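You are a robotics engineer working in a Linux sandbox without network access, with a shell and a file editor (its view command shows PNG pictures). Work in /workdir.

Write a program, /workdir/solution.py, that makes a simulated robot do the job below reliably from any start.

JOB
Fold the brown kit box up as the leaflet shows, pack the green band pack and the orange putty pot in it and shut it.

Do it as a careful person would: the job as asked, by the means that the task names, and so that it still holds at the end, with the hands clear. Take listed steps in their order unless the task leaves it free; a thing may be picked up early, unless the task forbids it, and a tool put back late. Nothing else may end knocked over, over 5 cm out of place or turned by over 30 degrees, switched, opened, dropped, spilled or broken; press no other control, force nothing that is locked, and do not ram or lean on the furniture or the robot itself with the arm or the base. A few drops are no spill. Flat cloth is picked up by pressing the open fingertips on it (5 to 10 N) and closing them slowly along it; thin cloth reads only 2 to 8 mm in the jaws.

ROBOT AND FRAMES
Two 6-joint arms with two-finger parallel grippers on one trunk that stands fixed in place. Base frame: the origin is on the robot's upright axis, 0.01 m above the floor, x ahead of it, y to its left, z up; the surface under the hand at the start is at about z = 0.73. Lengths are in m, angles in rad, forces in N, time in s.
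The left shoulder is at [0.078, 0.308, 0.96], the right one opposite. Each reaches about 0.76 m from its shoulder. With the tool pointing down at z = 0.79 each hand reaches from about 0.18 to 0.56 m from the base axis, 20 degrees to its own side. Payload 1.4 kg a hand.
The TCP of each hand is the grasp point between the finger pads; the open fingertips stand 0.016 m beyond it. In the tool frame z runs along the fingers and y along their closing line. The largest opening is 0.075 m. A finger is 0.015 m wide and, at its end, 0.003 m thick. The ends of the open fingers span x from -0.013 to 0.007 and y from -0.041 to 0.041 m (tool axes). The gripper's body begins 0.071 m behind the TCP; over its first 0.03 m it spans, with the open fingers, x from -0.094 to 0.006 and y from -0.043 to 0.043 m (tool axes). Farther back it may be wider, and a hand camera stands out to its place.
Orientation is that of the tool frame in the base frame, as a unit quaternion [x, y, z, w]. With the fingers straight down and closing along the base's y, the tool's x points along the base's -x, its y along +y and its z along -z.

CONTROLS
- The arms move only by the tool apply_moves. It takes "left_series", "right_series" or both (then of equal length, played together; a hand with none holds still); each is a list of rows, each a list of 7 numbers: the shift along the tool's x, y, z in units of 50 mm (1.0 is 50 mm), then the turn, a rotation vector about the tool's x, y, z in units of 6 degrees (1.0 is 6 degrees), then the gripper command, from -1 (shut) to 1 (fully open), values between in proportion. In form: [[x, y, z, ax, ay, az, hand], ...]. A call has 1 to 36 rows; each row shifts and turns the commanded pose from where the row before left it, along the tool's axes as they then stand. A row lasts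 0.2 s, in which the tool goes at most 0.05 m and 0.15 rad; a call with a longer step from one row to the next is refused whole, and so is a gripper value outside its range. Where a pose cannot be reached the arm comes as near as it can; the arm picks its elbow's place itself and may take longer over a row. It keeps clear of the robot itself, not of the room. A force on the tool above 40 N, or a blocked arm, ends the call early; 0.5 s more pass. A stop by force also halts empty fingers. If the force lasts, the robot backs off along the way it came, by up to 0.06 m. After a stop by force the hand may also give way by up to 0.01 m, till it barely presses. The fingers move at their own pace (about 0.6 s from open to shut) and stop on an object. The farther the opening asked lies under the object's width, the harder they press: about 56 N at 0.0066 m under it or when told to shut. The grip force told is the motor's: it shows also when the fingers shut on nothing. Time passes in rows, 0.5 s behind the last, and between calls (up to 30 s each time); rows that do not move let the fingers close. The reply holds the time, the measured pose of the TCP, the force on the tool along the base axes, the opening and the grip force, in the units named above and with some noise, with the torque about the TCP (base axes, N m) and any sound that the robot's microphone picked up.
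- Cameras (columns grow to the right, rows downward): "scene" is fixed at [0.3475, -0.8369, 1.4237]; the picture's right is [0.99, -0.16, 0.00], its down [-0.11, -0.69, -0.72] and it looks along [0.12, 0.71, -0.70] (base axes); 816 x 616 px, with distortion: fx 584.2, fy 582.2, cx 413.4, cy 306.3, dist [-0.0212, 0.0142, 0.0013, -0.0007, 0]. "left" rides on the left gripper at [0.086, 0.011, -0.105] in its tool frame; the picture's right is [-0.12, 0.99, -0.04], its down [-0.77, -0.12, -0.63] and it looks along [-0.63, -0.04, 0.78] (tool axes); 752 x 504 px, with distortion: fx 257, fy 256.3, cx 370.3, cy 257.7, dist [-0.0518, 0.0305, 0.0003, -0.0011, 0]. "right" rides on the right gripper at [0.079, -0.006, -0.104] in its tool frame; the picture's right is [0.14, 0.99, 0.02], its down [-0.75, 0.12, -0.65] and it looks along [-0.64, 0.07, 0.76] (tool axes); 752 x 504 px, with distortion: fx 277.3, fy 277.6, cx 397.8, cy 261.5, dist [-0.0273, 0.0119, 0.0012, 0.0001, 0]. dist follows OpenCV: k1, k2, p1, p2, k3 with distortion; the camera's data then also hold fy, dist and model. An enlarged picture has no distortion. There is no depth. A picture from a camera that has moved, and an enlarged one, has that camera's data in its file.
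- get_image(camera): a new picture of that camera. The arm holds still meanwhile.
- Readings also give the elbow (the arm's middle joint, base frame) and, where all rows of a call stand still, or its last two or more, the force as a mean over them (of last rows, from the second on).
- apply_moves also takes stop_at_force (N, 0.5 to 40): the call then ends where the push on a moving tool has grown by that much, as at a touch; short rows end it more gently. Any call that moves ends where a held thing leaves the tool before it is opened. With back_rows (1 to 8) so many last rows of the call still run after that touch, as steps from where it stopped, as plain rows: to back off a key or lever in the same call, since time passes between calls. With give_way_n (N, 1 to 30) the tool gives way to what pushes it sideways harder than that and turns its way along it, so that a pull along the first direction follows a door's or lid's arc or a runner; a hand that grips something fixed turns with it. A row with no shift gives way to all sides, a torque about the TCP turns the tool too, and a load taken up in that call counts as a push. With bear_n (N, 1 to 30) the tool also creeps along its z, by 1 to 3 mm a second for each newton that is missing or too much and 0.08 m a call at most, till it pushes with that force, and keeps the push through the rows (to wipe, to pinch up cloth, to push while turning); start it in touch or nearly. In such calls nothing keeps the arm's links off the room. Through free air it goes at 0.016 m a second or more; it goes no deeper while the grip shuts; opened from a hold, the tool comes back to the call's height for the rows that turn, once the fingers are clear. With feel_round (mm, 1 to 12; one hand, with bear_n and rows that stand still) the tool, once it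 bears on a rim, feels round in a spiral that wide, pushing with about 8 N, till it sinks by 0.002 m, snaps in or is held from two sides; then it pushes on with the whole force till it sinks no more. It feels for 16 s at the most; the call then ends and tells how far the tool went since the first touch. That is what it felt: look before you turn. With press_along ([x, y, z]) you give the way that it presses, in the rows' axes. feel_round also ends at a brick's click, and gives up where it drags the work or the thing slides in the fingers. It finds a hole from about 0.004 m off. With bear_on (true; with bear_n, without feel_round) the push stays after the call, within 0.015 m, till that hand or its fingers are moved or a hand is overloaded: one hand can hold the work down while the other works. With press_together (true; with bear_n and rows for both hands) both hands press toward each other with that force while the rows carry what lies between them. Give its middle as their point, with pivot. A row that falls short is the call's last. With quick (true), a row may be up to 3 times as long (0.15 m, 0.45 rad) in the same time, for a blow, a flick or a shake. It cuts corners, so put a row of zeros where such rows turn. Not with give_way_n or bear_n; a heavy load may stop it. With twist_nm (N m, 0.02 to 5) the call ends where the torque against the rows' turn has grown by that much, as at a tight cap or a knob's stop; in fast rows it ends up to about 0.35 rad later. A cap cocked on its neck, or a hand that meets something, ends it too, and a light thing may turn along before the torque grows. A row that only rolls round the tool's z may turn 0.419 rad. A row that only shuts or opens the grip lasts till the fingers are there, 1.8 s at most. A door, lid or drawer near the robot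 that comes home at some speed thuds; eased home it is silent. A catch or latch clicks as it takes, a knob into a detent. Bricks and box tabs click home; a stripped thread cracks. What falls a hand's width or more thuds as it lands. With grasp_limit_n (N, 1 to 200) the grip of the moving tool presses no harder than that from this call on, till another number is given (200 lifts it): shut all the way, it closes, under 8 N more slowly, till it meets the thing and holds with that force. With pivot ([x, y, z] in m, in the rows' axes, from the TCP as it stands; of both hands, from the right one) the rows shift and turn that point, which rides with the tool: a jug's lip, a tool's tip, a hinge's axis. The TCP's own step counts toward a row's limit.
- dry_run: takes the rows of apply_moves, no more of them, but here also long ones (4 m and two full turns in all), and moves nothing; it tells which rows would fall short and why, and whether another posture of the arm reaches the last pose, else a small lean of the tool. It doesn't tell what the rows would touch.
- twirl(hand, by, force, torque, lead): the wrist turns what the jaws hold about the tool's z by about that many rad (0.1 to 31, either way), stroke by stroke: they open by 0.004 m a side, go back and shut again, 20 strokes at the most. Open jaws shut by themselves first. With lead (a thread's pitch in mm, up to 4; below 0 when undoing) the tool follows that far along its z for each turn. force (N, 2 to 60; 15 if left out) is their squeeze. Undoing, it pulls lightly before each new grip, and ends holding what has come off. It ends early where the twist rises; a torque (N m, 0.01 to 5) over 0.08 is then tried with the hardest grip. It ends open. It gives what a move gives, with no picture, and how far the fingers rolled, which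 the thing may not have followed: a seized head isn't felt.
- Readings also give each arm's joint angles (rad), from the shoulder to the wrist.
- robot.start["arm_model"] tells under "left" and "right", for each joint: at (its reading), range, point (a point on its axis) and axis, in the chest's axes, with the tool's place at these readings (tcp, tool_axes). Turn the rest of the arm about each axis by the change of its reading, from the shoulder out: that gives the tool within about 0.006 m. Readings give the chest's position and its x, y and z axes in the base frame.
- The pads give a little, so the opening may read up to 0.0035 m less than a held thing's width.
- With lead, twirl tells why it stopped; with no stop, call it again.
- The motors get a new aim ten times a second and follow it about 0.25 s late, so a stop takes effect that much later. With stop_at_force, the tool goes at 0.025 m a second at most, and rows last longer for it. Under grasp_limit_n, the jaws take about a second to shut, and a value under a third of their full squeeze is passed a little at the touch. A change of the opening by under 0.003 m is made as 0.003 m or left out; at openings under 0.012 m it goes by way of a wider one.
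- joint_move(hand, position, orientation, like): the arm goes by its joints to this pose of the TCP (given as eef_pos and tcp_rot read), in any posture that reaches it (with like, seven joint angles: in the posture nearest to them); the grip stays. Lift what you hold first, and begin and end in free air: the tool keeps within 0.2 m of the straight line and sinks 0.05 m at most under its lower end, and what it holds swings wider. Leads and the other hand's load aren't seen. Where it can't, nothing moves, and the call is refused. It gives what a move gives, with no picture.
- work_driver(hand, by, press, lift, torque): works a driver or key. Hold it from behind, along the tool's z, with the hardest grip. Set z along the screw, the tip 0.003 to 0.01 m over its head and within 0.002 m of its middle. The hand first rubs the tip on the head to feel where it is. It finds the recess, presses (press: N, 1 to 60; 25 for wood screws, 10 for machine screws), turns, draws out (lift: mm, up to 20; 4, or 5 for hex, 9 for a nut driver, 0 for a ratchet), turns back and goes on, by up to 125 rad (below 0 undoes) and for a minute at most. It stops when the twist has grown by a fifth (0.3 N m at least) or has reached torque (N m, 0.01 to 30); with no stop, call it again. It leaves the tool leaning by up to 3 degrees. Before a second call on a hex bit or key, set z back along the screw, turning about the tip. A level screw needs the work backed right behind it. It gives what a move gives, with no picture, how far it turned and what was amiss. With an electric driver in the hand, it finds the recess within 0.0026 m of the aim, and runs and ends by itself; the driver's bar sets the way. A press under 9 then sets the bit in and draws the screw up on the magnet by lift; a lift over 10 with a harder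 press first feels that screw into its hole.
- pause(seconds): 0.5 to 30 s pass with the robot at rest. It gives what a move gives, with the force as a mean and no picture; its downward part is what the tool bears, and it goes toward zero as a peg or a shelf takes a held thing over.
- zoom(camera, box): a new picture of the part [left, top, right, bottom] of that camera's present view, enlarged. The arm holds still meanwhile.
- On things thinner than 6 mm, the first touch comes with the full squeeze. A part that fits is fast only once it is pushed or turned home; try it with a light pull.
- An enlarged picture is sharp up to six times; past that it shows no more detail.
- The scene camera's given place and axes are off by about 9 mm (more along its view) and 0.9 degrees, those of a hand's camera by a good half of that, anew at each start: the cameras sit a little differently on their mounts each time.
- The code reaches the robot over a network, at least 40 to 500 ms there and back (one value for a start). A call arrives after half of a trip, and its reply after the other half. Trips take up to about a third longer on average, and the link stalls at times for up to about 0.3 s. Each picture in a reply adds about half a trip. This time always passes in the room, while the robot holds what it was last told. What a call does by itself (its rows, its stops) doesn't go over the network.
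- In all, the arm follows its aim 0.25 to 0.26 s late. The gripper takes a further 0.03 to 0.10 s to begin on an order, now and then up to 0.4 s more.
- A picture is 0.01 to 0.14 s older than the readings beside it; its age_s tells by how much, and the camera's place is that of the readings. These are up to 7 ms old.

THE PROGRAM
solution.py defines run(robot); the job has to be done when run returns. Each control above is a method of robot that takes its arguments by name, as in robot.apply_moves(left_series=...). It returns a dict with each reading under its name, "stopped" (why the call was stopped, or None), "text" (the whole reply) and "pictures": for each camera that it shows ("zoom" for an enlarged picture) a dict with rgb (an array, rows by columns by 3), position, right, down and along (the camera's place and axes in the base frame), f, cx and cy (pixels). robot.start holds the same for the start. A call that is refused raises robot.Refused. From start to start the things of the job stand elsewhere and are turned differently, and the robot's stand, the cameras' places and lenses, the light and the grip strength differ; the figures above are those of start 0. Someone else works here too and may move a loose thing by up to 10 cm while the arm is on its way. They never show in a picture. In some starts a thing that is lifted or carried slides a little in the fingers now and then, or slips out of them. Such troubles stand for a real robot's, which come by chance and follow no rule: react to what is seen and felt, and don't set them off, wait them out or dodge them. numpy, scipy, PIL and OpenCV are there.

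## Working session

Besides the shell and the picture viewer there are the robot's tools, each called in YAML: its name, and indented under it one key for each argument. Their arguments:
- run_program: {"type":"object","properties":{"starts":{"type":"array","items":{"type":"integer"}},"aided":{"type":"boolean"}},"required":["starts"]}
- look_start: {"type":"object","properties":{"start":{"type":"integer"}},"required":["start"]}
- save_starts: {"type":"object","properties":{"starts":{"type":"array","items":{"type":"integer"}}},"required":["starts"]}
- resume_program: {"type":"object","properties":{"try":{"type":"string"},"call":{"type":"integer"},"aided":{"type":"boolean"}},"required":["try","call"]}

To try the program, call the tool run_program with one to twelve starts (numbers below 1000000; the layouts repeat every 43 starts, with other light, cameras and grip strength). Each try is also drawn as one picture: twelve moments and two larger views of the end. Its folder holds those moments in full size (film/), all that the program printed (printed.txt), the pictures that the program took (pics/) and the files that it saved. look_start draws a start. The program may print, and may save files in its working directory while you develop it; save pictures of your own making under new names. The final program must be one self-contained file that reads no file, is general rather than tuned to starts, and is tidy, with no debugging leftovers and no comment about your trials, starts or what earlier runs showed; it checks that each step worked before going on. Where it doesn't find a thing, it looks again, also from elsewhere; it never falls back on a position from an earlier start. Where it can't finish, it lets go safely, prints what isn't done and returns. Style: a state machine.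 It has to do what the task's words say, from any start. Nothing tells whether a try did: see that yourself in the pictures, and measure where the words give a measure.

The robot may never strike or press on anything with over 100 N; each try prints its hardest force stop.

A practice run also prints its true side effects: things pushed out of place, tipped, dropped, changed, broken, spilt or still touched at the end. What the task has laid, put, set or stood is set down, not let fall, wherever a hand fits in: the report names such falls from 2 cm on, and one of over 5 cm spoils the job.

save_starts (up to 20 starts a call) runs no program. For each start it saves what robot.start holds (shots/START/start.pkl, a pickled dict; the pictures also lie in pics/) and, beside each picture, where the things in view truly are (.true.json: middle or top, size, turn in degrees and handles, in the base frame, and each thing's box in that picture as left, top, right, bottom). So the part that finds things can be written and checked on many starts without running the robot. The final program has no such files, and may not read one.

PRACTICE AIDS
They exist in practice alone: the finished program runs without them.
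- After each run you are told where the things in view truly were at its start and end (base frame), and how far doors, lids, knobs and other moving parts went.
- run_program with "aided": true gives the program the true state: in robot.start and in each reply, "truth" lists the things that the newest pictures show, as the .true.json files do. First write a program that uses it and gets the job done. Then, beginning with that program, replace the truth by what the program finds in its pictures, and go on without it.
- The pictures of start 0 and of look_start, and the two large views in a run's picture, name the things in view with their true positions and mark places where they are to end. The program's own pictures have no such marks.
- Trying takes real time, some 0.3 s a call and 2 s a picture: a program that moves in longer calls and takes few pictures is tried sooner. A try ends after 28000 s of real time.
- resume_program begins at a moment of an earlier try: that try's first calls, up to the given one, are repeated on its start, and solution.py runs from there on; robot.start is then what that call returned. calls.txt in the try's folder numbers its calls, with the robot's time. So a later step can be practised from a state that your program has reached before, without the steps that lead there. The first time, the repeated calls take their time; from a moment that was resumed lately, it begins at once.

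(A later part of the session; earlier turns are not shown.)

```bash
cd /workdir && cat src/f_rig.py src/c_belief.py
```

```text
# ----------------------------------------------------------------------------
# Moving and looking
# ----------------------------------------------------------------------------

OPEN, SHUT = 0.075, 0.0
GUARD = 22
OTHER = {"left": "right", "right": "left"}


class Rig:
    """Drives the robot in true base-frame poses, and keeps the belief up to date."""

    def __init__(self, robot):
        self.robot = robot
        self.reply = robot.start
        self.belief = Belief(robot.start)
        self.scene = View("scene", robot.start["pictures"]["scene"])
        self.command = {hand: self.read(hand) for hand in HANDS}
        self.opening = {hand: self.gap(hand) for hand in HANDS}
        self.adrift = set()
        self.heard = ""
        self.locked = ()
        self.obstacles = {}
        self.hold = None
        self.expected = {}

    def call(self, control, **arguments):
        reply = getattr(self.robot, control)(**arguments)
        if "left_eef_pos" in reply:
            self.reply = reply
            self.heard += reply["text"].lower()
        return reply

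    def read(self, hand):
        return frame(Rotation.from_quat(self.reply[hand + "_tcp_rot"]).as_matrix(),
                     self.reply[hand + "_eef_pos"])

    def gap(self, hand):
        return self.reply[hand + "_finger_gap"]

    def pose(self, hand):
        return self.belief.true_pose(hand, self.read(hand))

    def aim(self, hand):
        return self.belief.true_pose(hand, self.command[hand])

    def lag(self, hand):
        """How far the fingertips are from where they are told to be."""
        return apply(self.read(hand), TIP) - apply(self.command[hand], TIP)

    def rows(self, goals, step):
        """Cuts goals into rows: the goal's number, and for each hand its read pose and opening."""
        now, rows = {hand: (self.command[hand], self.opening[hand]) for hand in goals[0]}, []
        for number, goal in enumerate(goals):
            ends, count = dict(now), 1
            for hand, end in goal.items():
                pose, opening = now[hand]
                if np.isscalar(end):
                    now[hand] = ends[hand] = pose, end
                    continue
                end, wanted = end if isinstance(end, tuple) else (end, opening)
                ends[hand] = within_reach(hand, self.belief.read_pose(hand, end)), wanted
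                way = inverse(pose) @ ends[hand][0]
                turn = np.linalg.norm(rotvec(way[:3, :3])) / min(0.145, 12 * step)
                count = max(count, int(max(np.linalg.norm(way[:3, 3]) / step, turn,
                                           abs(wanted - opening) / step)) + 1)
            for share in np.arange(1, count + 1) / count:
                rows.append((number, {hand: (blend(pose, ends[hand][0], share), opening + (ends[hand][1] - opening) * share)
                                      for hand, (pose, opening) in now.items()}))
            now = ends
        return rows

    def move_together(self, goals, step=0.045, **options):
        """Takes the hands through goals; each gives a hand a pose, an opening, or both."""
        rows = self.rows(goals, step)
        for first in range(0, len(rows), 36):
            series = {hand + "_series": [] for hand in goals[0]}
            for _, row in rows[first:first + 36]:
                for hand, (pose, opening) in row.items():
                    way = inverse(self.command[hand]) @ pose
                    series[hand + "_series"].append([float(v) for v in (
                        *(way[:3, 3] / 0.05), *(np.degrees(rotvec(way[:3, :3])) / 6),
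                        np.clip(2 * opening / OPEN - 1, -1, 1))])
                    self.command[hand], self.opening[hand] = pose, opening
            reply = self.call("apply_moves", **series, **options)
            if reply["stopped"] or "out of reach" in reply["text"]:
                for hand in HANDS if reply["stopped"] else goals[0]:
                    self.command[hand] = self.read(hand)
                    self.adrift.add(hand)
                released = re.search(r"row (\d+).*left the tool", reply["text"])
                if not released:
                    raise Trouble("a move was cut short")
                number, row = rows[:first + int(released[1])][-1]
                self.opening.update({hand: opening for hand, (_, opening) in row.items()})
                self.move_together(goals[number:], step, **options)
                return

    def move(self, hand, path, step=0.045, **options):
        self.move_together([{hand: goal} for goal in path], step, **options)

    @property
    def table(self):
        return self.belief.box[2, 3] - HALF_CARD

    def space(self, hand, touching=(), alone=False, box=None):
        """The space for an arm: beside the other one as it stands, or alone."""
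        other = OTHER[hand]
        pieces = [(block(*PLATFORM), 10 * MM),
                  *((piece, (-1, 0) if name[0] in touching else 0) for name, piece in self.obstacles.items())]
        if not alone:
            pieces += zip(arm_parts(other, self.pose(other), self.gap(other)), 2 * PADDING)
        offsets = solve_joints(hand, self.read(hand))[0] - solve_joints(hand, self.pose(hand))[0]
        return Space(hand, offsets, self.belief.box if box is None else box, self.belief.angles, pieces, touching)

    def travel(self, hand, goal, gap):
        if np.linalg.norm((self.aim(hand) - goal) * (0.1, 0.1, 0.1, 1)) > 0.08:
            self.belief.loosen_arm(hand)
        route = self.space(hand).route(self.aim(hand), goal, gap)
        self.opening[hand] = gap
        self.move(hand, route, grasp_limit_n=200)
        self.anchor(hand)

    def anchor(self, hand):
        """A stop leaves the commanded pose only roughly known; a move by the joints, in free air, sets it anew."""
        if hand in self.adrift:
            pose = self.command[hand]
            with contextlib.suppress(self.robot.Refused):
                if not self.call("joint_move", hand=hand, position=pose[:3, 3].tolist(),
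                                 orientation=Rotation.from_matrix(pose[:3, :3]).as_quat().tolist(),
                                 like=list(self.reply[hand + "_joint angles"]))["stopped"]:
                    self.adrift.remove(hand)

    def park(self, hand):
        goal = forward(hand, PARKED[hand])
        if np.abs(self.aim(hand) - goal).max() > 0.02:
            self.travel(hand, goal, self.opening[hand])

    def settle(self, hand, pose, step=0.015):
        """Goes to a pose in free air and makes up for the arm's lag; gives the amount made up."""
        self.move(hand, [pose], step, stop_at_force=GUARD)
        trim = -0.7 * np.clip(self.lag(hand), -4 * MM, 4 * MM)
        self.move(hand, [shifted(pose, trim)], step)
        return trim

    def bearing(self, hand):
        return self.reply[hand + "_ft_force"][2]

    def land(self, hand, pose):
        """Lowers the fingertips at this pose till they touch; gives the command that just takes them there."""
        trim = self.settle(hand, shifted(pose, 6 * MM * Z)) * [1, 1, 0]
        free = np.clip(self.lag(hand)[2], 2 * MM, 5 * MM)
        for depth in np.arange(1, 19, 1.7) * MM:
            self.move(hand, [shifted(pose, trim - depth * Z)], 0.004)
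            lag = self.lag(hand)[2]
            if self.bearing(hand) > (6 if lag > 3 * MM else 8) or lag > free + 6 * MM:
                self.where(hand)
                return shifted(pose, trim + (apply(self.pose(hand), TIP) - apply(pose, TIP)) * Z)
        raise Trouble("the fingertips met nothing")

    def felt_height(self, hand, tip, height):
        """Takes in that this point of the tool touches at this height in the box's frame."""
        point = apply(self.pose(hand), tip)
        slopes = np.r_[Z, np.cross(point, Z)] @ self.belief.tool_slopes(hand, self.read(hand))
        slopes[self.belief.part["box"]] -= np.r_[Z, np.cross(point - self.belief.box[:3, 3], Z)]
        miss = height - apply(inverse(self.belief.box), point)[2] - 0.07 * MM * self.bearing(hand)
        log('felt', round(miss * 1000, 1))
        if abs(miss) > 7 * MM:
            raise Trouble("the fingertips came down on something else")
        self.belief.measure(slopes, miss, 0.4 * MM)

    def picture(self, name):
        """A hand camera's picture, or the scene camera's enlarged round the box; arms masked."""
        if name == "scene":
            frames = panel_frames(self.belief.angles)
            corners = np.vstack([apply(frames[n], panel.outline) for n, panel in PANELS.items()])
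            camera = self.belief.camera(self.scene)[0]
            pixels = self.scene.pixels(apply(inverse(camera) @ self.belief.box, corners))
            low = np.clip(pixels.min(0) - 35, 0, self.scene.size - 60)
            high = np.clip(pixels.max(0) + 35, 60, self.scene.size)
            reply = self.call("zoom", camera=name, box=[int(v) for v in (*low, *high)])
            view = View(name, reply["pictures"]["zoom"])
        else:
            view = View(name, self.call("get_image", camera=name)["pictures"][name])
        self.mask_robot(view)
        return view

    def mask_robot(self, view):
        parts = [block(*PLATFORM)]
        for hand in HANDS:
            links, own = self.belief.links(hand, self.read(hand)), hand_parts(self.gap(hand))
            parts += [apply(self.pose(hand), p) for p in (own[:-2] if hand == view.name else own)]
            parts += [apply(links[index], p) for index, p in LINK_PARTS]
        to_camera = inverse(self.belief.camera(view)[0])
        view.hide([apply(to_camera, part) for part in parts])

    def overview(self):
        view = View("scene", self.call("get_image", camera="scene")["pictures"]["scene"])
        self.mask_robot(view)
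        return view

    def look(self, *names):
        """Brings the belief up to date, with the folds that the last stroke is expected to have left."""
        self.take_in([self.picture(name) for name in names], self.expected)

    def take_in(self, views, folds, upset=False):
        """Fits the box to these views; where it is not as believed, searches the table and the creases' angles."""
        best = search_folds(self.belief, views, folds)
        if best.share < 0.6:
            moved = copy.deepcopy(self.belief)
            locate_box(moved, [*views, self.overview()], np.arange(-48, 49, 4), folds)
            best = max(best, search_folds(moved, views, folds), key=lambda fit: fit.score)
        if best.share < 0.6 or upset:
            best = search_knocks(best, views, [name for name in HINGES if name not in self.locked])
        _, share, found = best
        report(self.belief, views, folds, share, found)
        if share < 0.45:
            raise Unseen("the box does not look as expected")
        self.belief.mean, self.belief.cov, self.expected = found.mean, found.cov, {}


# ----------------------------------------------------------------------------
# What the robot believes: errors of arms and cameras, the box's place and its folds
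# ----------------------------------------------------------------------------

JOINT_PLAY = np.array([0.003, 0.003, 0.004, 0.007, 0.007, 0.007])


def twist(values):
    return frame(rodrigues(values[3:]), values[:3])


def twist_columns(rot, point):
    """Base-frame twists of unit shifts along, and turns about, the axes rot through point."""
    out = np.zeros((6, 6))
    out[:3, :3] = out[3:, 3:] = rot
    out[:3, 3:] = np.cross(point, rot.T).T
    return out


class Belief:
    """One Gaussian over all that is not read exactly."""

    def __init__(self, start):
        links = np.tile([0.001] * 3 + [0.005] * 3, (6, 1))
        links[:, 3:] += JOINT_AXES * np.array([0.012, 0.035, 0.04, 0.04, 0.02, 0.05])[:, None]
        links[0, :3] = 0.002
        spreads = {"box": [0.1, 0.1, 0.015, 0.001, 0.001, 1.0],
                   "angles": [0.3] * len(HINGES),
                   "scene": [0.006, 0.006, 0.015, 0.012, 0.012, 0.012]}
        self.mount = {}
        for hand in HANDS:
            spreads[hand + " links"] = links.ravel()
            spreads[hand + " sag"] = [1e-5, 0.002, 0.004, 0.008, 0.008, 1e-5]
            spreads[hand + " gain"] = [0.008, 0.012, 0.015, 0.012, 0.012, 0.008]
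            spreads[hand] = [0.004, 0.004, 0.009, 0.008, 0.008, 0.008]
            model = start["arm_model"][hand]
            tool = frame(nearest_rotation(model["tool_axes"]), start[hand + "_eef_pos"])
            self.mount[hand] = inverse(tool) @ View(hand, start["pictures"][hand]).read
        spreads.update({hand + " play": JOINT_PLAY for hand in HANDS})
        self.part, at = {}, 0
        for name, values in spreads.items():
            self.part[name] = np.arange(at, at + len(values))
            at += len(values)
        self.mean = np.r_[0.4, -0.15, 0.737, np.zeros(at - 3)]
        self.cov = np.diag(np.concatenate(list(spreads.values())) ** 2)

    def values(self, name):
        return self.mean[self.part[name]]

    @property
    def box(self):
        x, y, z, roll, pitch, yaw = self.values("box")
        return frame(rodrigues([roll, pitch, 0]) @ rodrigues(yaw * Z), (x, y, z))

    @property
    def yaw(self):
        return np.degrees(self.values("box")[5])

    @property
    def stand(self):
        return np.array([*self.values("box")[:2], self.yaw])

    def box_at(self, stand):
        return frame(spin(Z, stand[2]), (*stand[:2], self.values("box")[2]))

    @property
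    def angles(self):
        return dict(zip(HINGES, self.values("angles")))

    def index(self, hinge):
        return self.part["angles"][HINGES.index(hinge)]

    def doubt(self, hinge):
        return np.sqrt(self.cov[self.index(hinge), self.index(hinge)])

    def forget(self, index, value, spread):
        self.mean[index] = value
        self.cov[index, :] = self.cov[:, index] = 0
        self.cov[index, index] = spread ** 2

    def expect(self, hinge, degrees, spread):
        self.forget(self.index(hinge), degrees, spread)

    def expect_box(self, x, y, yaw, spread, turn):
        self.forget(0, x, spread)
        self.forget(1, y, spread)
        self.forget(5, np.radians(yaw), np.radians(turn))

    def loosen_box(self, spread, turn):
        self.expect_box(*self.box[:2, 3], self.yaw, spread, turn)

    def loosen_arm(self, hand):
        """Forgets that part of the joints' errors which holds for one posture only."""
        for index, spread in zip(self.part[hand + " play"], JOINT_PLAY):
            self.forget(index, 0, spread)

    def links(self, hand, read):
        """The true link frames when the tool is read at this pose."""
        joints = solve_joints(hand, read)[0]
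        joints = (joints + self.values(hand + " play") + self.values(hand + " sag") * weight_torques(hand, joints)
                  + self.values(hand + " gain") * (joints - JOINT_USUAL))
        errors = self.values(hand + " links").reshape(6, 6)
        out, pose = [], frame(None, SHOULDER[hand])
        for point, axis, angle, error in zip(JOINT_POINTS, JOINT_AXES, joints, errors):
            rot = rodrigues(error[3:]) @ rodrigues(axis * angle)
            pose = pose @ frame(rot, point + error[:3] - rot @ point)
            out.append(pose)
        return out

    def true_pose(self, hand, read):
        solved = forward(hand, solve_joints(hand, read)[0])
        return self.links(hand, read)[-1] @ TOOL_AT_ZERO @ inverse(solved) @ read

    def read_pose(self, hand, true):
        """The reading at which the tool truly has this pose."""
        read = true
        for _ in range(3):
            read = read @ inverse(self.true_pose(hand, read)) @ true
        return read

    def tool_slopes(self, hand, read):
        """The tool's base-frame twist per unit of each unknown."""
        slopes = np.zeros((6, len(self.mean)))
        columns = [twist_columns(link[:3, :3], apply(link, point))
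                   for link, point in zip(self.links(hand, read), JOINT_POINTS)]
        slopes[:, self.part[hand + " links"]] = np.hstack(columns)
        about_axes = np.array([c[:, 3:] @ a for c, a in zip(columns, JOINT_AXES)]).T
        joints = solve_joints(hand, read)[0]
        slopes[:, self.part[hand + " play"]] = about_axes
        slopes[:, self.part[hand + " sag"]] = about_axes * weight_torques(hand, joints)
        slopes[:, self.part[hand + " gain"]] = about_axes * (joints - JOINT_USUAL)
        return slopes

    def camera(self, view):
        """A view's true camera pose, and its base-frame twist per unit of each unknown."""
        if view.name == "scene":
            pose, slopes = view.read, np.zeros((6, len(self.mean)))
        else:
            read = view.read @ inverse(self.mount[view.name])
            pose = self.true_pose(view.name, read) @ self.mount[view.name]
            slopes = self.tool_slopes(view.name, read)
        pose = pose @ twist(self.values(view.name))
        slopes[:, self.part[view.name]] = twist_columns(pose[:3, :3], pose[:3, 3])
        return pose, slopes

    def measure(self, slopes, misses, noise):
        slopes = np.atleast_2d(slopes)
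        spread = slopes @ self.cov @ slopes.T + np.eye(len(slopes)) * noise ** 2
        gain = self.cov @ slopes.T @ np.linalg.inv(spread)
        self.mean = self.mean + gain @ np.atleast_1d(misses)
        self.cov = self.cov - gain @ spread @ gain.T


# ----------------------------------------------------------------------------
# Pictures
# ----------------------------------------------------------------------------

def nearest_rotation(axes):
    left, _, right = np.linalg.svd(np.array(axes, float).T)
    return left @ right


class View:
    """A picture with its camera's data."""

    def __init__(self, name, picture):
        self.name = name
        self.rgb = np.asarray(picture["rgb"])
        self.size = np.array(self.rgb.shape[1::-1])
        self.read = frame(nearest_rotation([picture[k] for k in ("right", "down", "along")]),
                          picture["position"])
        self.focal = np.array([picture["f"], picture.get("fy", picture["f"])])
        self.centre = np.array([picture["cx"], picture["cy"]])
        self.dist = np.array(picture.get("dist", np.zeros(5)), float)
        self.smooth = cv2.GaussianBlur(self.rgb.astype(np.float32), (0, 0), 0.8) + 8
        self.hidden = np.zeros(self.rgb.shape[:2], np.uint8)

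    def contrast(self):
        """The steepness of the brightness, beyond what grain and soft shading give round about."""
        grey = np.log(self.smooth.mean(2) + 10)
        steep = np.hypot(*np.gradient(grey))
        usual = cv2.medianBlur(np.minimum(steep * 2000, 255).astype(np.uint8), 21) / np.float32(2000)
        return cv2.GaussianBlur(steep, (0, 0), 0.7) / (2 * usual + 0.012)

    def pixels(self, points):
        """Pixels of points given in the camera's frame."""
        xy = np.clip(points[..., :2] / np.maximum(points[..., 2:], 1e-3), -50, 50)
        x, y = xy[..., 0], xy[..., 1]
        r2 = np.minimum(x * x + y * y, 4.0)
        k1, k2, p1, p2, k3 = self.dist
        gain = 1 + r2 * (k1 + r2 * (k2 + r2 * k3))
        bent = np.stack([x * gain + 2 * p1 * x * y + p2 * (r2 + 2 * x * x),
                         y * gain + p1 * (r2 + 2 * y * y) + 2 * p2 * x * y], -1)
        return bent * self.focal + self.centre

    def inside(self, pixels, border=3):
        return ((pixels > border) & (pixels < self.size - 1 - border)).all(-1)

    def hide(self, parts):
        """Marks the pixels covered by convex parts, given in the camera's frame."""
        for part in parts:
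            shares = np.linspace(0, 1, 5)[:, None, None, None]
            points = (part[:, None] * shares + part[None] * (1 - shares)).reshape(-1, 3)
            points = points[points[:, 2] > 0.02]
            if len(points) > 3:
                hull = cv2.convexHull(self.pixels(points).astype(np.int32))
                cv2.fillConvexPoly(self.hidden, hull, 1)
        self.hidden = cv2.dilate(self.hidden, np.ones((9, 9), np.uint8))


def sample(image, pixels):
    flat = np.clip(pixels.reshape(-1, pixels.shape[-2], 2), -9, 9999).astype(np.float32)
    values = cv2.remap(image, flat, None, cv2.INTER_LINEAR, borderMode=cv2.BORDER_REPLICATE)
    return values.reshape(pixels.shape[:-1] + image.shape[2:])


def find_fingertips(belief, hand, views):
    """Corrects a hand camera's mount by where it sees its own open fingertips."""
    view = views[0]
    grey = np.median([v.smooth[..., :2].mean(2) / np.percentile(v.smooth[..., :2], 70)
                      for v in views], 0).astype(np.float32)
    corners = np.array([[6.3, -39, 15.4], [6.3, 39, 15.4]]) * MM

    def project(points, change=np.zeros(6)):
        mount = belief.mount[hand] @ twist(belief.values(hand) + change)
        return view.pixels(apply(inverse(mount), points))

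    found = []
    for corner in corners:
        at = project(corner)
        up = unit(at - project(corner - 0.01 * Z + np.sign(corner[1]) * 0.001 * Y))
        across = np.array([-up[1], up[0]])
        steps = np.arange(-45, 45, 0.25)
        patch = sample(grey, at - steps[:, None, None] * up + steps[None, :, None] * across)
        limit = (np.percentile(patch[-100:], 8) + np.percentile(patch[:100], 30)) / 2
        labels = cv2.connectedComponents((patch < limit).astype(np.uint8))[1]
        counts = np.bincount(labels[-20:].ravel())[1:]
        if not counts.any():
            return False
        rows, columns = np.nonzero(labels == 1 + counts.argmax())
        top = rows.min()
        if top == 0:
            return False
        found.append(at - steps[top] * up + steps[columns[rows < top + 8]].mean() * across)
    prior = belief.mean.copy(), belief.cov.copy()
    for _ in range(3):
        slopes = np.zeros((4, len(belief.mean)))
        slopes[:, belief.part[hand]] = np.array(
            [(project(corners, d * 1e-5) - project(corners)).ravel() * 1e5 for d in np.eye(6)]).T
        misses = (np.array(found) - project(corners)).ravel() + slopes @ (belief.mean - prior[0])
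        belief.mean, belief.cov = prior
        belief.measure(slopes, misses, 0.5)
    return True
```

```bash
cd /workdir && cat exp/fakehooks.py; cat exp/harness.py; cat exp/job.py; grep -n "near wing" tmp/fake10/log.txt | cut -c1-200 | head -20
```

```text
import glob
_gap=Rig.gap
Rig.gap=lambda s,h:max(_gap(s,h),.0045,getattr(s,'_w',{}).get(h,0))
def _take_in(s,views,folds,u=0):
    for n,a in folds.items(): s.belief.expect(n,(90 if n in COVER or 'back' in n else 78) if isinstance(a,tuple) else a,1)
    for n in HINGES: s.belief.expect(n,s.belief.angles[n],1)
    s.expected={}
Rig.take_in=_take_in;fine=ang=lambda *a:0
def _survey(s):
    T=_truth(s.robot.start);g=restore(s.robot,sorted(glob.glob(f'/workdir/runs/071_start{START}/ck0[012]*'))[0][14:]);s.belief=g.belief
    s.map=TableMap(g.belief,g.views) if hasattr(g,'views') else g.map;s.obstacles=dict(s.map.pieces)
    for it in s.items: t=T[it.name];it.pose=frame(spin(Z,t['yaw']),(*t['centre'][:2],s.table+.01));s.sight(it,[0])
    for h in HANDS: s.park(h)
    if os.environ.get('PACK'):
        dx,dy,dt=eval(os.environ['PACK'])
        for it in s.items: it.pose=shifted(it.pose,np.array([dx,dy,0])*MM)@frame(spin(Z,dt));s.sight(it,[0])
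        s.locked=tuple(ROLLED)
        for n in HINGES: s.belief.expect(n,{'back':42,'lid':22,'flap':68,'far wing':97,'near wing':97}.get(n,90),1)
        s.belief.expect_box(*[x for x,_ in zip(s.stands(LID_PLACE),'a')][0],MM,1)
        return s.pack
    s.covered=getattr(s.map,"covered",[]) if START in(1,7) else []
    if START in(1,7): s.covered=apply(s.belief.box,[(x*MM,y*MM,0) for x in range(-10,30,4) for y in range(-336,-316,4)])
    return s.sides
_survey.__doc__='s';Job.survey=_survey
def _find(it,b,m,v): return it.pose,1
cloth_on_flap=lambda *a:[];Item.find=_find;report_item=lambda *a:0;Packer.check_grip=lambda s:0
_tk=Packer.take;_sd=Packer.set_down;_dr=Packer.nudge
def _take(s,t):
    it=t.item;s._w=dict.fromkeys(HANDS,it.size[1])
    try: _tk(s,t)
    finally: s._w={s.taken.hand:it.size[1]} if s.taken else {}
def _set(s,*a): s._w={};_sd(s,*a)
def _nudge(s,n):
    _dr(s,n);n.item.pose=n.item.pose@frame(None,n.aside*Y)
Packer.take=_take;Packer.set_down=_set;Packer.nudge=_nudge
_bd=Hands.bear_down
def _b(s,*a): _bd(s,*a);s.heard='click'
Hands.bear_down=_b


import pickle, os, time, traceback, copy, base64
np.set_printoptions(precision=1,suppress=True,linewidth=200)
VERB=1;SHOW=None
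_log=open('log.txt','w');_N=[0];_T={}
def log(*a): print(f'#{_N[0]}',*a,file=_log,flush=True)
_NAMES={'right side':'near','left side':'far','back wall':'back','front wall':'front','wall top':'rim','inner wall':'inner','lid':'lid','lid flap':'flap','right lid wing':'near wing','left lid wing':'far wing','right back ear':'near back ear','left back ear':'far back ear','right front ear':'near front ear','left front ear':'far front ear','brown kit box':'B'}
def _short(n): return ''.join(w[0] for w in n.split()) if ' ' in n else n
_S={}
def _new(n,v):
    if abs(_S.get(n,0)-v)>2: _S[n]=v;return True
def _truth(r):
    T={}
    for t in r.get('truth') or []:
        n=t['name'].replace('brown kit box ','');T[_NAMES.get(n,n)]=t
    return T
_call=Rig.call
def call(self,control,**a):
    r=_call(self,control,**a);_N[0]+=1
    if control in('get_image','zoom'): _T.update(_truth(r))
    elif control!='dry_run':
        ex=[l for l in r['text'].split('\n') if not l.startswith(('stops so','left_','right_','time_s','chest','left joints','right joints'))]
        if ex or r['stopped']: log('TEXT',r['stopped'],ex)
    return r
Rig.call=call
def where(self,*hands):
    Bi=inverse(self.belief.box)
    for h in hands: log(f't{self.reply["time_s"]}',h,'tip',apply(Bi@self.pose(h),TIP)*1000,'lag',Bi[:3,:3]@self.lag(h)*1000,'F',Bi[:3,:3]@self.reply[h+'_ft_force'],'gap',round(self.gap(h)*1000,1),self.reply[h+'_gripper_force'],'tilt',np.degrees((Bi@self.pose(h))[:2,2]*-1))
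Rig.where=where
def _vget(self):
    d={k:v for k,v in self.__dict__.items() if k not in('smooth','debug','rgb','hidden','contrast')}
    d['jpg']=cv2.imencode('.jpg',self.rgb,[cv2.IMWRITE_JPEG_QUALITY,96,cv2.IMWRITE_JPEG_SAMPLING_FACTOR,cv2.IMWRITE_JPEG_SAMPLING_FACTOR_444])[1];d['hid']=cv2.imencode('.png',self.hidden)[1];return d
def _vset(d):
    v=View.__new__(View);d=dict(d);v.rgb=cv2.imdecode(d.pop('jpg'),1);v.hidden=cv2.imdecode(d.pop('hid'),0);v.__dict__.update(d);v.smooth=cv2.GaussianBlur(v.rgb.astype(np.float32),(0,0),0.8)+8;return v
def report(belief,views,folds,share,found):
    pickle.dump(dict(belief=copy.deepcopy(belief.__dict__),views=[_vget(v) for v in views],truth=dict(_T),folds=folds),open(f'fit{_N[0]:03d}.pkl','wb'))
    A=found.angles
    s=' '.join(f"{_short(n)}={A[n]:.0f}"+(f"~{found.doubt(n):.0f}" if found.doubt(n)>3 else '')+(f"/{_T[n]['now']:.0f}" if n in _T else '') for n in HINGES if n in folds or n in _T and abs(A[n]-_T[n]['now'])>4)
    b=_T.get('B')
    log('fit',''.join(v.name[0] for v in views),f'{share:.2f}',(found.box[:2,3]*1000).round(0),f'{found.yaw:.0f}',*(['d',((found.box[:3,3]-b['centre'])*1000).round(0),round((found.yaw-b['yaw'])%360-180),f"tilt{b['tilt']}" if b['tilt'] else ''] if b else []),s,*_moved())
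    _T.clear()
def _moved():
    t=_T.get('blue shorts')
    if t:
        c=np.array(t['centre'][:2])*1000;_S.setdefault('sh0',c)
        if np.abs(c-_S.setdefault('sh',c)).max()>4: _S['sh']=c;yield f"SHORTS {c-_S['sh0']}"
def report_item(item,pose,share):
    t=_T.get(item.name)
    if pose is not None: log('item',item.name[:5],round(share,2),(pose[:3,3]*1000).round(),round(bearing_of(pose[:3,0])),*([np.array(t['centre'])*1000,t['yaw'],t.get('tilt')] if t else []))
def checkpoint(g,state):
    g.state=state and state.__name__;g.__dict__.pop('survey',0);save(g,g.state)
    if g.state==globals().get('UNTIL',0): raise SystemExit
class _P(pickle.Pickler):
    def persistent_id(s,o):
        if o is _ROBOT[0]: return ('robot',)
        if isinstance(o,View): return ('view',_vget(o))
        if isinstance(o,type) and globals().get(o.__name__) is o and o.__module__==__name__: return ('cls',o.__name__)
class _U(pickle.Unpickler):
    def persistent_load(s,p): return _ROBOT[0] if p[0]=='robot' else _vset(p[1]) if p[0]=='view' else globals()[p[1]]
_ROBOT=[None]
def save(obj,tag=''):
    with open(f'ck{_N[0]:03d}.pkl','wb') as f: _P(f).dump((obj,_N[0]))
    log('CK',tag,f't{obj.reply["time_s"]:.0f}')
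def restore(robot,path):
    _ROBOT[0]=robot;obj,_N[0]=_U(open('/workdir/runs/'+path,'rb')).load();return obj
def run(robot):
    _ROBOT[0]=robot
    try: main(robot)
    except SystemExit: pass
    except Exception: log(traceback.format_exc())
def main(robot):
    if 'FAKE' in globals() or not CK: g=Job(robot)
    else:
        g=restore(robot,CK);g.call('pause',seconds=.5);g.survey=getattr(g,g.state)
    g.run()
def ang(g,*cams):
    if not VERB: return
    for c in cams: g.call('get_image',camera=c)
    s=' '.join(f"{_short(n)}={_T[n]['now']:.1f}" for n in HINGES if n in _T and _new(n,_T[n]['now']));_T.clear();log(f't{g.reply["time_s"]}',s)
def fine(g,cam,*names):
    g.call('get_image',camera=cam);log('A',*(f"{_short(n)}={_T[n]['now']:.0f}" for n in names or FRONT+('near','far') if n in _T));_T.clear()
_REH=[0];_ri=Rehearsal.__init__
def _rinit(*a):
    _REH[0]=1
    try: _ri(*a)
    finally: _REH[0]=0
Rehearsal.__init__=_rinit
def log_team(teams):
    if not _REH[0] or 'FAKE' in globals() and teams and teams[0].room<0: log('rehearsed' if _REH[0] else 'roomiest', *(teams and (round(teams[0].room * 1000, 1), round(teams[0].cost * 1000), *teams[0].plans, *[why(o) for o in teams[0].options if teams[0].room < 0])))
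def why(o):
    out=[]
    for k,(sp,pose,gap,an,*c) in enumerate(o.family[2](o.plan)):
        r=sp.rooms(pose,gap,an).min();i,j=np.unravel_index(sp.last.argmin(),sp.last.shape);q,m=sp.reach(pose);m=m.min();mc=min([sp.reach(x)[1].min()+.004 for x in c]+[1])
        if min(r,mc)<.003: out.append(f"{k}:{min(r,mc)*1000:.0f} "+('cmd' if mc<r else f'q{np.degrees(q).round()}' if m<=r else f"p{i}-{(list(PANELS)+list('P0123456789abcdefghijklmnopqrstuvwxyz'*9))[j]}" if sp.last.min()<=r else 'table'))
    return out
def upgrade(b):
    if 'left play' not in b.part:
        n=len(b.mean);b.mean=np.r_[b.mean,np.zeros(12)];c=np.zeros((n+12,)*2);c[:n,:n]=b.cov;c[n:,n:]=np.eye(12)*1e-8;b.cov=c
        b.part['left play']=n+np.arange(6);b.part['right play']=n+6+np.arange(6)
    return b
_restore=restore
def restore(*a):
    g=_restore(*a);upgrade(g.belief);return g
VERB=0
417:#281 planned Prise right near wing at-10 f-1 p-17 g47 Hold left [ -32. -188.] lean [-3. 31.] x [-1.   0.1]
440:#299 planned Push right near wing at-16 f-1 p-8 g40 Hold left [  35. -160.] lean [-6. 35.] x [-0.4  0.7]
469:#317 planned Push right near wing at3 f-1 p-14 g40 Hold left [  35. -160.] lean [-6. 35.] x [-0.4  0.7]
489:#328 planned Push right near wing at3 f-1 p-14 g40 Hold left [  35. -160.] lean [-6. 35.] x [-0.4  0.7]
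511:#340 planned Push right near wing at3 f-1 p-14 g40 Hold left [  35. -160.] lean [-6. 35.] x [-0.4  0.7]
533:#352 planned Push right near wing at3 f-1 p-14 g40 Hold left [  35. -160.] lean [-6. 35.] x [-0.4  0.7]
555:#364 planned Push right near wing at3 f-1 p-14 g40 Hold left [  35. -160.] lean [-6. 35.] x [-0.4  0.7]
```

```bash
cd /workdir && sed -n 375,490p tmp/fake10/log.txt | cut -c1-150 | grep -v tip
```

```text
#257 TEXT None ['']
#258 TEXT None ['']
#259 TEXT None ['']
#260 TEXT None ['']
#260 stand [370. -26.   0.] 9.2 0
#260 planned Push right far wing at12 f1 p19 g59 Hold left [ -55. -203.] lean [ 1. 22.] x [0.8 0.5]
#261 TEXT None ['']
#262 TEXT None ['']
#263 TEXT None ['']
#264 TEXT None ['']
#264 lowered 0
#265 TEXT None ['']
#266 TEXT None ['']
#266 drive 76 104 2.7 3
#267 TEXT None ['']
#267 drive 120 114 0.0 1
#268 TEXT None ['']
#268 drive 130 134 0.6 1
#269 TEXT None ['']
#269 drive 150 150 0.2 1
#270 TEXT None ['']
#270 drive 166 166 0.2 1
#271 TEXT None ['']
#271 drive 170 201 0.2 0
#272 TEXT None ['']
#273 TEXT None ['']
#274 TEXT None ['']
#274 stand [395. -26.   6.] 4.7 0
#274 roomiest 17.4 1 Grip right near at0 f1 p-1 g0
#275 TEXT None ['']
#276 TEXT None ['']
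#277 TEXT None ['']
#278 TEXT None ['']
#279 TEXT None ['']
#280 TEXT None ['']
#281 TEXT None ['']
#281 planned Prise right near wing at-10 f-1 p-17 g47 Hold left [ -32. -188.] lean [-3. 31.] x [-1.   0.1]
#282 TEXT None ['']
#283 TEXT None ['']
#284 TEXT None ['']
#285 TEXT None ['']
#286 TEXT None ['']
#287 TEXT None ['']
#288 TEXT None ['']
#289 TEXT None ['']
#290 TEXT None ['']
#291 TEXT None ['']
#292 TEXT None ['']
#293 TEXT None ['']
#294 TEXT None ['']
#295 TEXT None ['']
#296 TEXT None ['']
#297 TEXT None ['']
#298 TEXT None ['']
#299 TEXT None ['']
#299 stand [395. -26.   6.] 7.0 0
#299 planned Push right near wing at-16 f-1 p-8 g40 Hold left [  35. -160.] lean [-6. 35.] x [-0.4  0.7]
#300 TEXT None ['']
#301 TEXT None ['']
#302 TEXT None ['']
#303 TEXT None ['']
#304 TEXT None ['']
#305 TEXT None ['']
#306 TEXT None ['']
#307 TEXT None ['']
#308 TEXT None ['']
#308 lowered 0
#309 TEXT None ['']
#310 TEXT None ['']
#310 drive 76 107 2.7 5
#311 TEXT None ['']
#311 drive 123 117 0.0 2
#312 TEXT None ['']
#312 drive 133 136 0.6 2
#313 TEXT None ['']
#313 drive 152 152 0.3 1
#314 TEXT None ['']
#314 drive 168 207 0.3 0
#315 TEXT None ['']
#316 TEXT None ['']
#317 TEXT None ['']
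#317 stand [395. -26.   6.] 7.0 0
#317 planned Push right near wing at3 f-1 p-14 g40 Hold left [  35. -160.] lean [-6. 35.] x [-0.4  0.7]
#318 TEXT None ['']
#319 TEXT None ['']
#320 TEXT None ['']
#321 TEXT None ['']
#321 lowered 0
#322 TEXT None ['']
#322 drive 98 127 2.7 9
#323 TEXT None ['']
#323 drive 143 140 0.0 2
#324 TEXT None ['']
#324 drive 156 156 0.3 1
#325 TEXT None ['']
#325 drive 172 172 0.3 1
#326 TEXT None ['']
#327 TEXT None ['']
#328 TEXT None ['']
#328 stand [395. -26.   6.] 7.0 0
#328 planned Push right near wing at3 f-1 p-14 g40 Hold left [  35. -160.] lean [-6. 35.] x [-0.4  0.7]
#329 TEXT None ['']
```

```bash
cd /workdir && cat B S; grep -nE "item|TROUBLE|planned (Take|Nudge|Put|Grip)|CK pack" runs/083_start10/log.txt | tail -70 | cut -c1-150
```

```text
#!/bin/bash
# brief log
./L "$@" | grep -v -E "lowered|felt| stand |runs/" | sed -E 's/ d \[([^]]*)\] (-?[0-9]+)/ \1 \2/; s/TEXT stopped.*left the tool.*/released/; s/\(the readings.*//' | cut -c1-${W:-120}
#!/usr/bin/env python3
"""one summary per start of a run"""
import sys,glob,re
for d in sorted(glob.glob(f'/workdir/runs/{sys.argv[1]}_*'),key=lambda s:int(s.split('start')[1])):
    L=open(d+'/log.txt').read().split('\n');st=None;out=[];n=0
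    for l in L:
        m=re.match(r'#(\d+) CK (\w+)',l)
        if m and m[2]!=st: out.append(f'{m[2]}@{m[1]}');st=m[2]
        if 'TROUBLE' in l: out.append('['+l.replace('TROUBLE ','').replace('the ','')[:45]+']')
        if 'Error' in l: out.append(l[:90])
    print(d.split('start')[1],' '.join(out),open(d+'/printed.txt').read().strip()[:150])
13:#21 item green 1.0 [676.  -5. 746.] 92 [686.  -3. 762.] -87.0 0
14:#21 item orang 1.0 [ 670. -125.  746.] 0 [ 675. -120.  765.] -61.0 0
196:#296 TROUBLE the left hand's way is barred
200:#307 item green 0.61 [652.  -1. 762.] 94
201:#307 item orang 1.0 [ 651. -118.  762.] 0
355:#541 TROUBLE the box does not look as expected
359:#549 item green 1.0 [673.  -6. 760.] 93
360:#549 item orang 1.0 [ 666. -126.  760.] 0
378:#579 TROUBLE the box does not look as expected
382:#587 item green 1.0 [663.  -6. 760.] 93
383:#587 item orang 1.0 [ 654. -124.  760.] 0
529:#812 CK pack t1622
531:#815 item orang 0.94 [ 649. -121.  756.] 0 [ 675. -120.  765.] -61.0 0
532:#815 item green 1.0 [661.  -8. 756.] 92 [686.  -3. 762.] -87.0 0
534:#819 item green 1.0 [686. -12. 756.] 92 [686.  -3. 762.] -87.0 0
535:#819 item orang 1.0 [ 679. -128.  756.] 0 [ 675. -120.  765.] -61.0 0
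537:#819 planned Take right orang e16 s0 t1 l41 r1 a-2 g75
538:#819 planned Put right 29,-4 y0 l35 r-0 [42.5 67.   4.4]
539:#821 item orang 1.0 [ 685. -127.  756.] 0 [ 675. -120.  765.] -61.0 0
542:#828 CK pack t1661
547:#836 item orang 1.0 [419. -73. 749.] 0 [439. -68. 758.] -80.0 0
549:#840 item green 1.0 [664.  -6. 756.] 94 [686.  -3. 762.] -87.0 0
559:#850 planned Take right green e0 s130 t-2 l29 r-2 a-6 g69
560:#850 planned Put right -34,-8 y-85 l20 r-2 [34.9 12.7  4.5]
561:#850 planned Nudge right v-16 t-47 l54
562:#852 item green 0.97 [687. -13. 757.] 92 [686.  -3. 762.] -87.0 0
563:#852 TROUBLE the green band pack is no longer where it was
567:#861 item green 0.69 [669.  -8. 756.] 91
569:#864 item green 1.0 [663.  -6. 756.] 94 [686.  -3. 762.] -87.0 0
578:#874 planned Take right green e0 s130 t-0 l29 r-2 a-3 g68
579:#874 planned Put right -34,-8 y-84 l21 r-2 [34.5 12.6  4.5]
580:#874 planned Nudge right v-17 t-47 l54
581:#876 item green 1.0 [687. -12. 758.] 91 [686.  -3. 762.] -87.0 0
582:#876 TROUBLE the green band pack is no longer where it was
587:#888 item green 1.0 [664.  -6. 756.] 93 [686.  -3. 762.] -87.0 0
597:#900 planned Take right green e0 s130 t-1 l30 r-2 a-2 g69
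598:#900 planned Put right -33,-7 y-84 l21 r-1 [36.  12.9  3.8]
599:#900 planned Nudge right v-13 t-48 l54
600:#902 item green 1.0 [685.  -8. 758.] 93 [686.  -3. 762.] -87.0 0
601:#902 TROUBLE the green band pack is no longer where it was
605:#911 item green 0.58 [701. -19. 756.] 30
607:#914 item green 1.0 [665.  -6. 756.] 94 [686.  -3. 762.] -87.0 0
617:#926 planned Take right green e0 s130 t-2 l29 r-2 a-3 g69
618:#926 planned Put right -34,-8 y-85 l20 r-2 [35.5 12.6  4.5]
619:#926 planned Nudge right v-15 t-48 l54
620:#928 item green 1.0 [684.  -8. 757.] 93 [686.  -3. 762.] -87.0 0
622:#936 CK pack t2025
624:#939 item green 1.0 [630.  -9. 756.] 92 [650.  -7. 762.] -88.0 0
634:#951 planned Take right green e0 s85 t-4 l29 r-3 a-2 g70
635:#951 planned Put right -33,-7 y-85 l20 r-1 [36.7 13.1  4.4]
636:#951 planned Nudge right v23 t38 l47
637:#953 item green 1.0 [648. -10. 757.] 93 [650.  -7. 762.] -88.0 0
639:#960 CK pack t2091
641:#963 item green 0.31 [573. -18. 747.] 91 [589. -14. 758.] -87.0 12
643:#965 item green 0.39 [543.  15. 747.] 173 [589. -14. 758.] -87.0 12
645:#968 item green 0.58 [597. -13. 747.] 97 [589. -14. 758.] -87.0 12
647:#970 item green 0.83 [590. -18. 747.] 93 [589. -14. 758.] -87.0 12
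658:#977 planned Take right green e0 s0 t-5 l45 r-6 a-4 g71
659:#977 planned Put right -31,-9 y-86 l35 r-1 [41.9 10.6  2.4]
660:#979 item green 0.72 [588. -14. 747.] 93 [589. -14. 758.] -87.0 12
663:#984 CK pack t2160
668:#991 item green 0.83 [ 343. -260.  750.] 100 [ 374. -251.  755.] 100.0 0
704:#1033 TROUBLE the hands have no room for the next step
708:#1043 TROUBLE the box does not look as expected
712:#1052 TROUBLE the box does not look as expected
716:#1061 TROUBLE the box does not look as expected
720:#1070 TROUBLE the box does not look as expected
724:#1077 TROUBLE the box does not look as expected
728:#1084 TROUBLE the box does not look as expected
```

```bash
cd /workdir && grep -E " fit " runs/083_start10/log.txt | awk 'NR%6==0' | cut -c1-90; cat src/d_fit.py | tail -100
```

```text
#18 fit l 0.90 [ 418. -195.] -7 
#58 fit l 0.80 [ 407. -188.] -6 d [-24.   5.  -1.] 0  
#103 fit rs 0.87 [ 429. -148.] 8 d [-11.   0.   1.] 0  
#142 fit l 0.81 [ 420. -142.] 8 d [-21.   6.   5.] 0  
#204 fit r 0.63 [ 425. -148.] 8 d [-15.  -0.   6.] -1  nfe=-0/-26 nbe=0/-26 ffe=-0/-4 fbe=
#242 fit l 0.88 [ 384. -147.] -5 d [-22.   4.   6.] -1  
#287 fit r 0.86 [ 382. -151.] -4 d [-24.   0.   8.] 0  
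#334 fit r 0.72 [ 390. -145.] -4 d [-17.   5.   5.] 0  ffe=96/91
#371 fit r 0.82 [ 388. -149.] -5 d [-23.   4.   5.] 0  
#406 fit l 0.78 [ 387. -152.] -5 d [-24.   1.   5.] 0  rim=18~5/26 inner=14~4/7
#471 fit r 0.65 [ 392. -144.] -5 d [-15.   6.   1.] 0 tilt2 rim=50/59 ffe=108/90
#516 fit l 0.71 [383. -19.] 0 d [-15.   1.   6.] -2  
#554 fit l 0.65 [390. -22.] -1 d [-8. -2.  6.] -3  
#592 fit l 0.84 [380. -19.] 1 d [-17.   1.   6.] -1  
#639 fit ls 0.75 [394. -24.] 5 d [-23.  -1.   6.] -1  
#675 fit r 0.79 [383. -17.] 10 d [-23.   1.   5.] -1  
#721 fit r 0.81 [391. -21.] 10 d [-15.  -3.   5.] -1  flap=17/14
#755 fit l 0.80 [382. -21.] 9 d [-24.  -3.   5.] -2  
#790 fit l 0.84 [386. -87.] 4 d [-23.  -5.   4.] 0  
#845 fit r 0.57 [385. -71.] 3 d [-25.  -3.   2.] -2  
#893 fit r 0.67 [ 398. -182.] 5 d [-13.  -4.   3.] 0  
#926 fit rs 0.65 [ 386. -183.] 5 d [-16.  -5.   3.] 0  
#986 fit r 0.70 [ 380. -247.] 4 d [-30.   1.   4.] 0  
#1011 fit l 0.56 [404. -85.] 15 d [-14.  -4.   4.] 0  nw=106/97
#1052 fit lr 0.20 [385. 110.] -22 d [ -7. 108.   4.] -38  back=77/64 lid=43/53 flap=59~10/
    play = np.tile([0.0004] * 3 + [0.003] * 3, len(views))
    prior = np.r_[belief.mean, np.zeros(len(play))]
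    cov = np.zeros((len(prior),) * 2)
    cov[:size, :size], cov[size:, size:] = belief.cov, np.diag(play ** 2)
    scales = np.sqrt(np.diag(cov))
    stiffness = np.linalg.inv(cov / np.outer(scales, scales)) / np.outer(scales, scales)
    state = prior.copy()
    for turn in range(rounds):
        parts, lengths = [], np.zeros((2, 2))
        for number, view in enumerate(views):
            own = size + 6 * number + np.arange(6)
            camera, camera_slopes = belief.camera(view)
            camera = camera @ twist(state[own])
            sketch = Sketch(view, inverse(camera) @ belief.box, belief.angles)
            if len(sketch.points) < 10:
                continue
            pull = np.stack([((view.pixels(sketch.points + d * 1e-5) - sketch.pixels)
                              * sketch.normal).sum(1) * 1e5 for d in np.eye(3)], 1) @ camera[:3, :3].T
            wrench = np.c_[pull, np.cross(apply(camera, sketch.points), pull)]
            slopes = np.zeros((len(pull), len(state)))
            slopes[:, :size] = -wrench @ camera_slopes
            slopes[:, own] = -wrench @ twist_columns(camera[:3, :3], camera[:3, 3])
            slopes[:, belief.part["box"]] = wrench @ twist_columns(np.eye(3), belief.box[:3, 3])
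            hinges = np.array([twist_columns(f[:3, :3], apply(f, PANELS[n].hinge))[:, 3:] @ PANELS[n].axis
                               for n, f in zip(HINGES, camera @ sketch.frames[1:])]).T
            slopes[:, belief.part["angles"]] = np.radians(wrench @ hinges) * CARRIED[sketch.panel]
            spread = np.sqrt(((slopes @ cov) * slopes).sum(1))
            spread = np.minimum(spread, 20) * 0.55 ** turn + 0.4 + 0.3 * MM * sketch.scale
            reach = int(min(2.5 * spread.max(), 50)) + 2
            strength = edge_strength(view, sketch, reach)
            steps = np.arange(-reach, reach + 1)
            liked = strength * np.exp(-0.5 * (steps / (2 * spread[:, None] + 1)) ** 2)
            peak = (strength[:, 1:-1] >= strength[:, :-2]) & (strength[:, 1:-1] >= strength[:, 2:])
            best, rows = (liked[:, 1:-1] * peak).argmax(1) + 1, np.arange(len(pull))
            low, top, high = (strength[rows, best + k] for k in (-1, 0, 1))
            miss = steps[best] + np.clip((low - high) / np.minimum(2 * (low - 2 * top + high), -1e-6), -1, 1)
            noise = (1.0 + 0.9 * MM * sketch.scale) * np.where(sketch.free, 1, 1.5 + sketch.crease)
            trust = np.clip((top - 0.1) / 0.3, 0, 1) * sketch.weight / noise ** 2
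            parts.append((slopes, miss, trust, spread))
            met = (top > 0.15) & (np.abs(miss) < 1 + MM * sketch.scale)
            lengths += [[sketch.weight[kind & met].sum(), sketch.weight[kind].sum()] for kind in (sketch.free, ~sketch.free)]
            view.debug = sketch, miss, top, met
        if not parts:
            return lengths
        slopes, miss, trust, spread = (np.concatenate(p) for p in zip(*parts))
        change = np.zeros(len(state))
        for slack in (3, 2, 1.4):
            weight = trust / (1 + ((miss - slopes @ change) / (slack * spread)) ** 2) ** 2
            normal = stiffness + slopes.T @ (slopes * weight[:, None])
            change = np.linalg.solve(normal, slopes.T @ (weight * miss) + stiffness @ (prior - state))
        state = state + change
        belief.mean = state[:size].copy()
    posterior = np.linalg.inv(normal * np.outer(scales, scales)) * np.outer(scales, scales)
    belief.cov = (posterior + posterior.T)[:size, :size] / 2
    return lengths


ANY_ANGLE = tuple(range(-24, 115, 12))


def guesses(before, folds):
    """Angles to be tried, with their unlikeliness: all mixtures of listed angles, or shares of the expected folds."""
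    if any(isinstance(angles, tuple) for angles in folds.values()):
        return [(dict(zip(folds, angles)), 0) for angles in itertools.product(*folds.values())]
    change = sum(abs(angle - before[name]) for name, angle in folds.items())
    return [({name: before[name] + share * (angle - before[name]) for name, angle in folds.items()}, 2 * abs(share - 1))
            for share in (np.linspace(0, 1.4, int(change / 9) + 3) if folds else [1])]


# How well a belief matches pictures, and the share of the box's edges that was found in them.
Fit = collections.namedtuple("Fit", "score share belief")


def search_folds(belief, views, folds):
    """The best fit of the box for several guesses of how far the expected folds have come."""
    fits = []
    for angles, unlikeliness in guesses(belief.angles, folds):
        guess = copy.deepcopy(belief)
        for name, angle in angles.items():
            guess.expect(name, angle, 7)
        found, sketched = fit_box(guess, views).T
        score = (2 * found - sketched) @ (2, 1) - unlikeliness
        fits.append(Fit(score, found @ (2, 1) / (sketched @ (2, 1) + 20), guess))
    best = max(fits, key=lambda fit: fit.score)
    for score, _, rival in fits:
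        for name in folds:
            if score > best.score - 5 and abs(rival.angles[name] - best.belief.angles[name]) > 10:
                best.belief.expect(name, best.belief.angles[name], 10)
    return best


def search_knocks(best, views, hinges):
    """Improves a fit where one of these hinges, or what carries it, is folded and may stand at any other angle."""
    for name in hinges:
        angles = best.belief.angles
        if max(angles[name], angles.get(PANELS[name].parent, 0)) > 5:
            knocked = search_folds(best.belief, views, {name: ANY_ANGLE})
            if knocked.score > best.score + 4 + abs(knocked.belief.angles[name] - angles[name]) / 20:
                best = knocked
    return best
```

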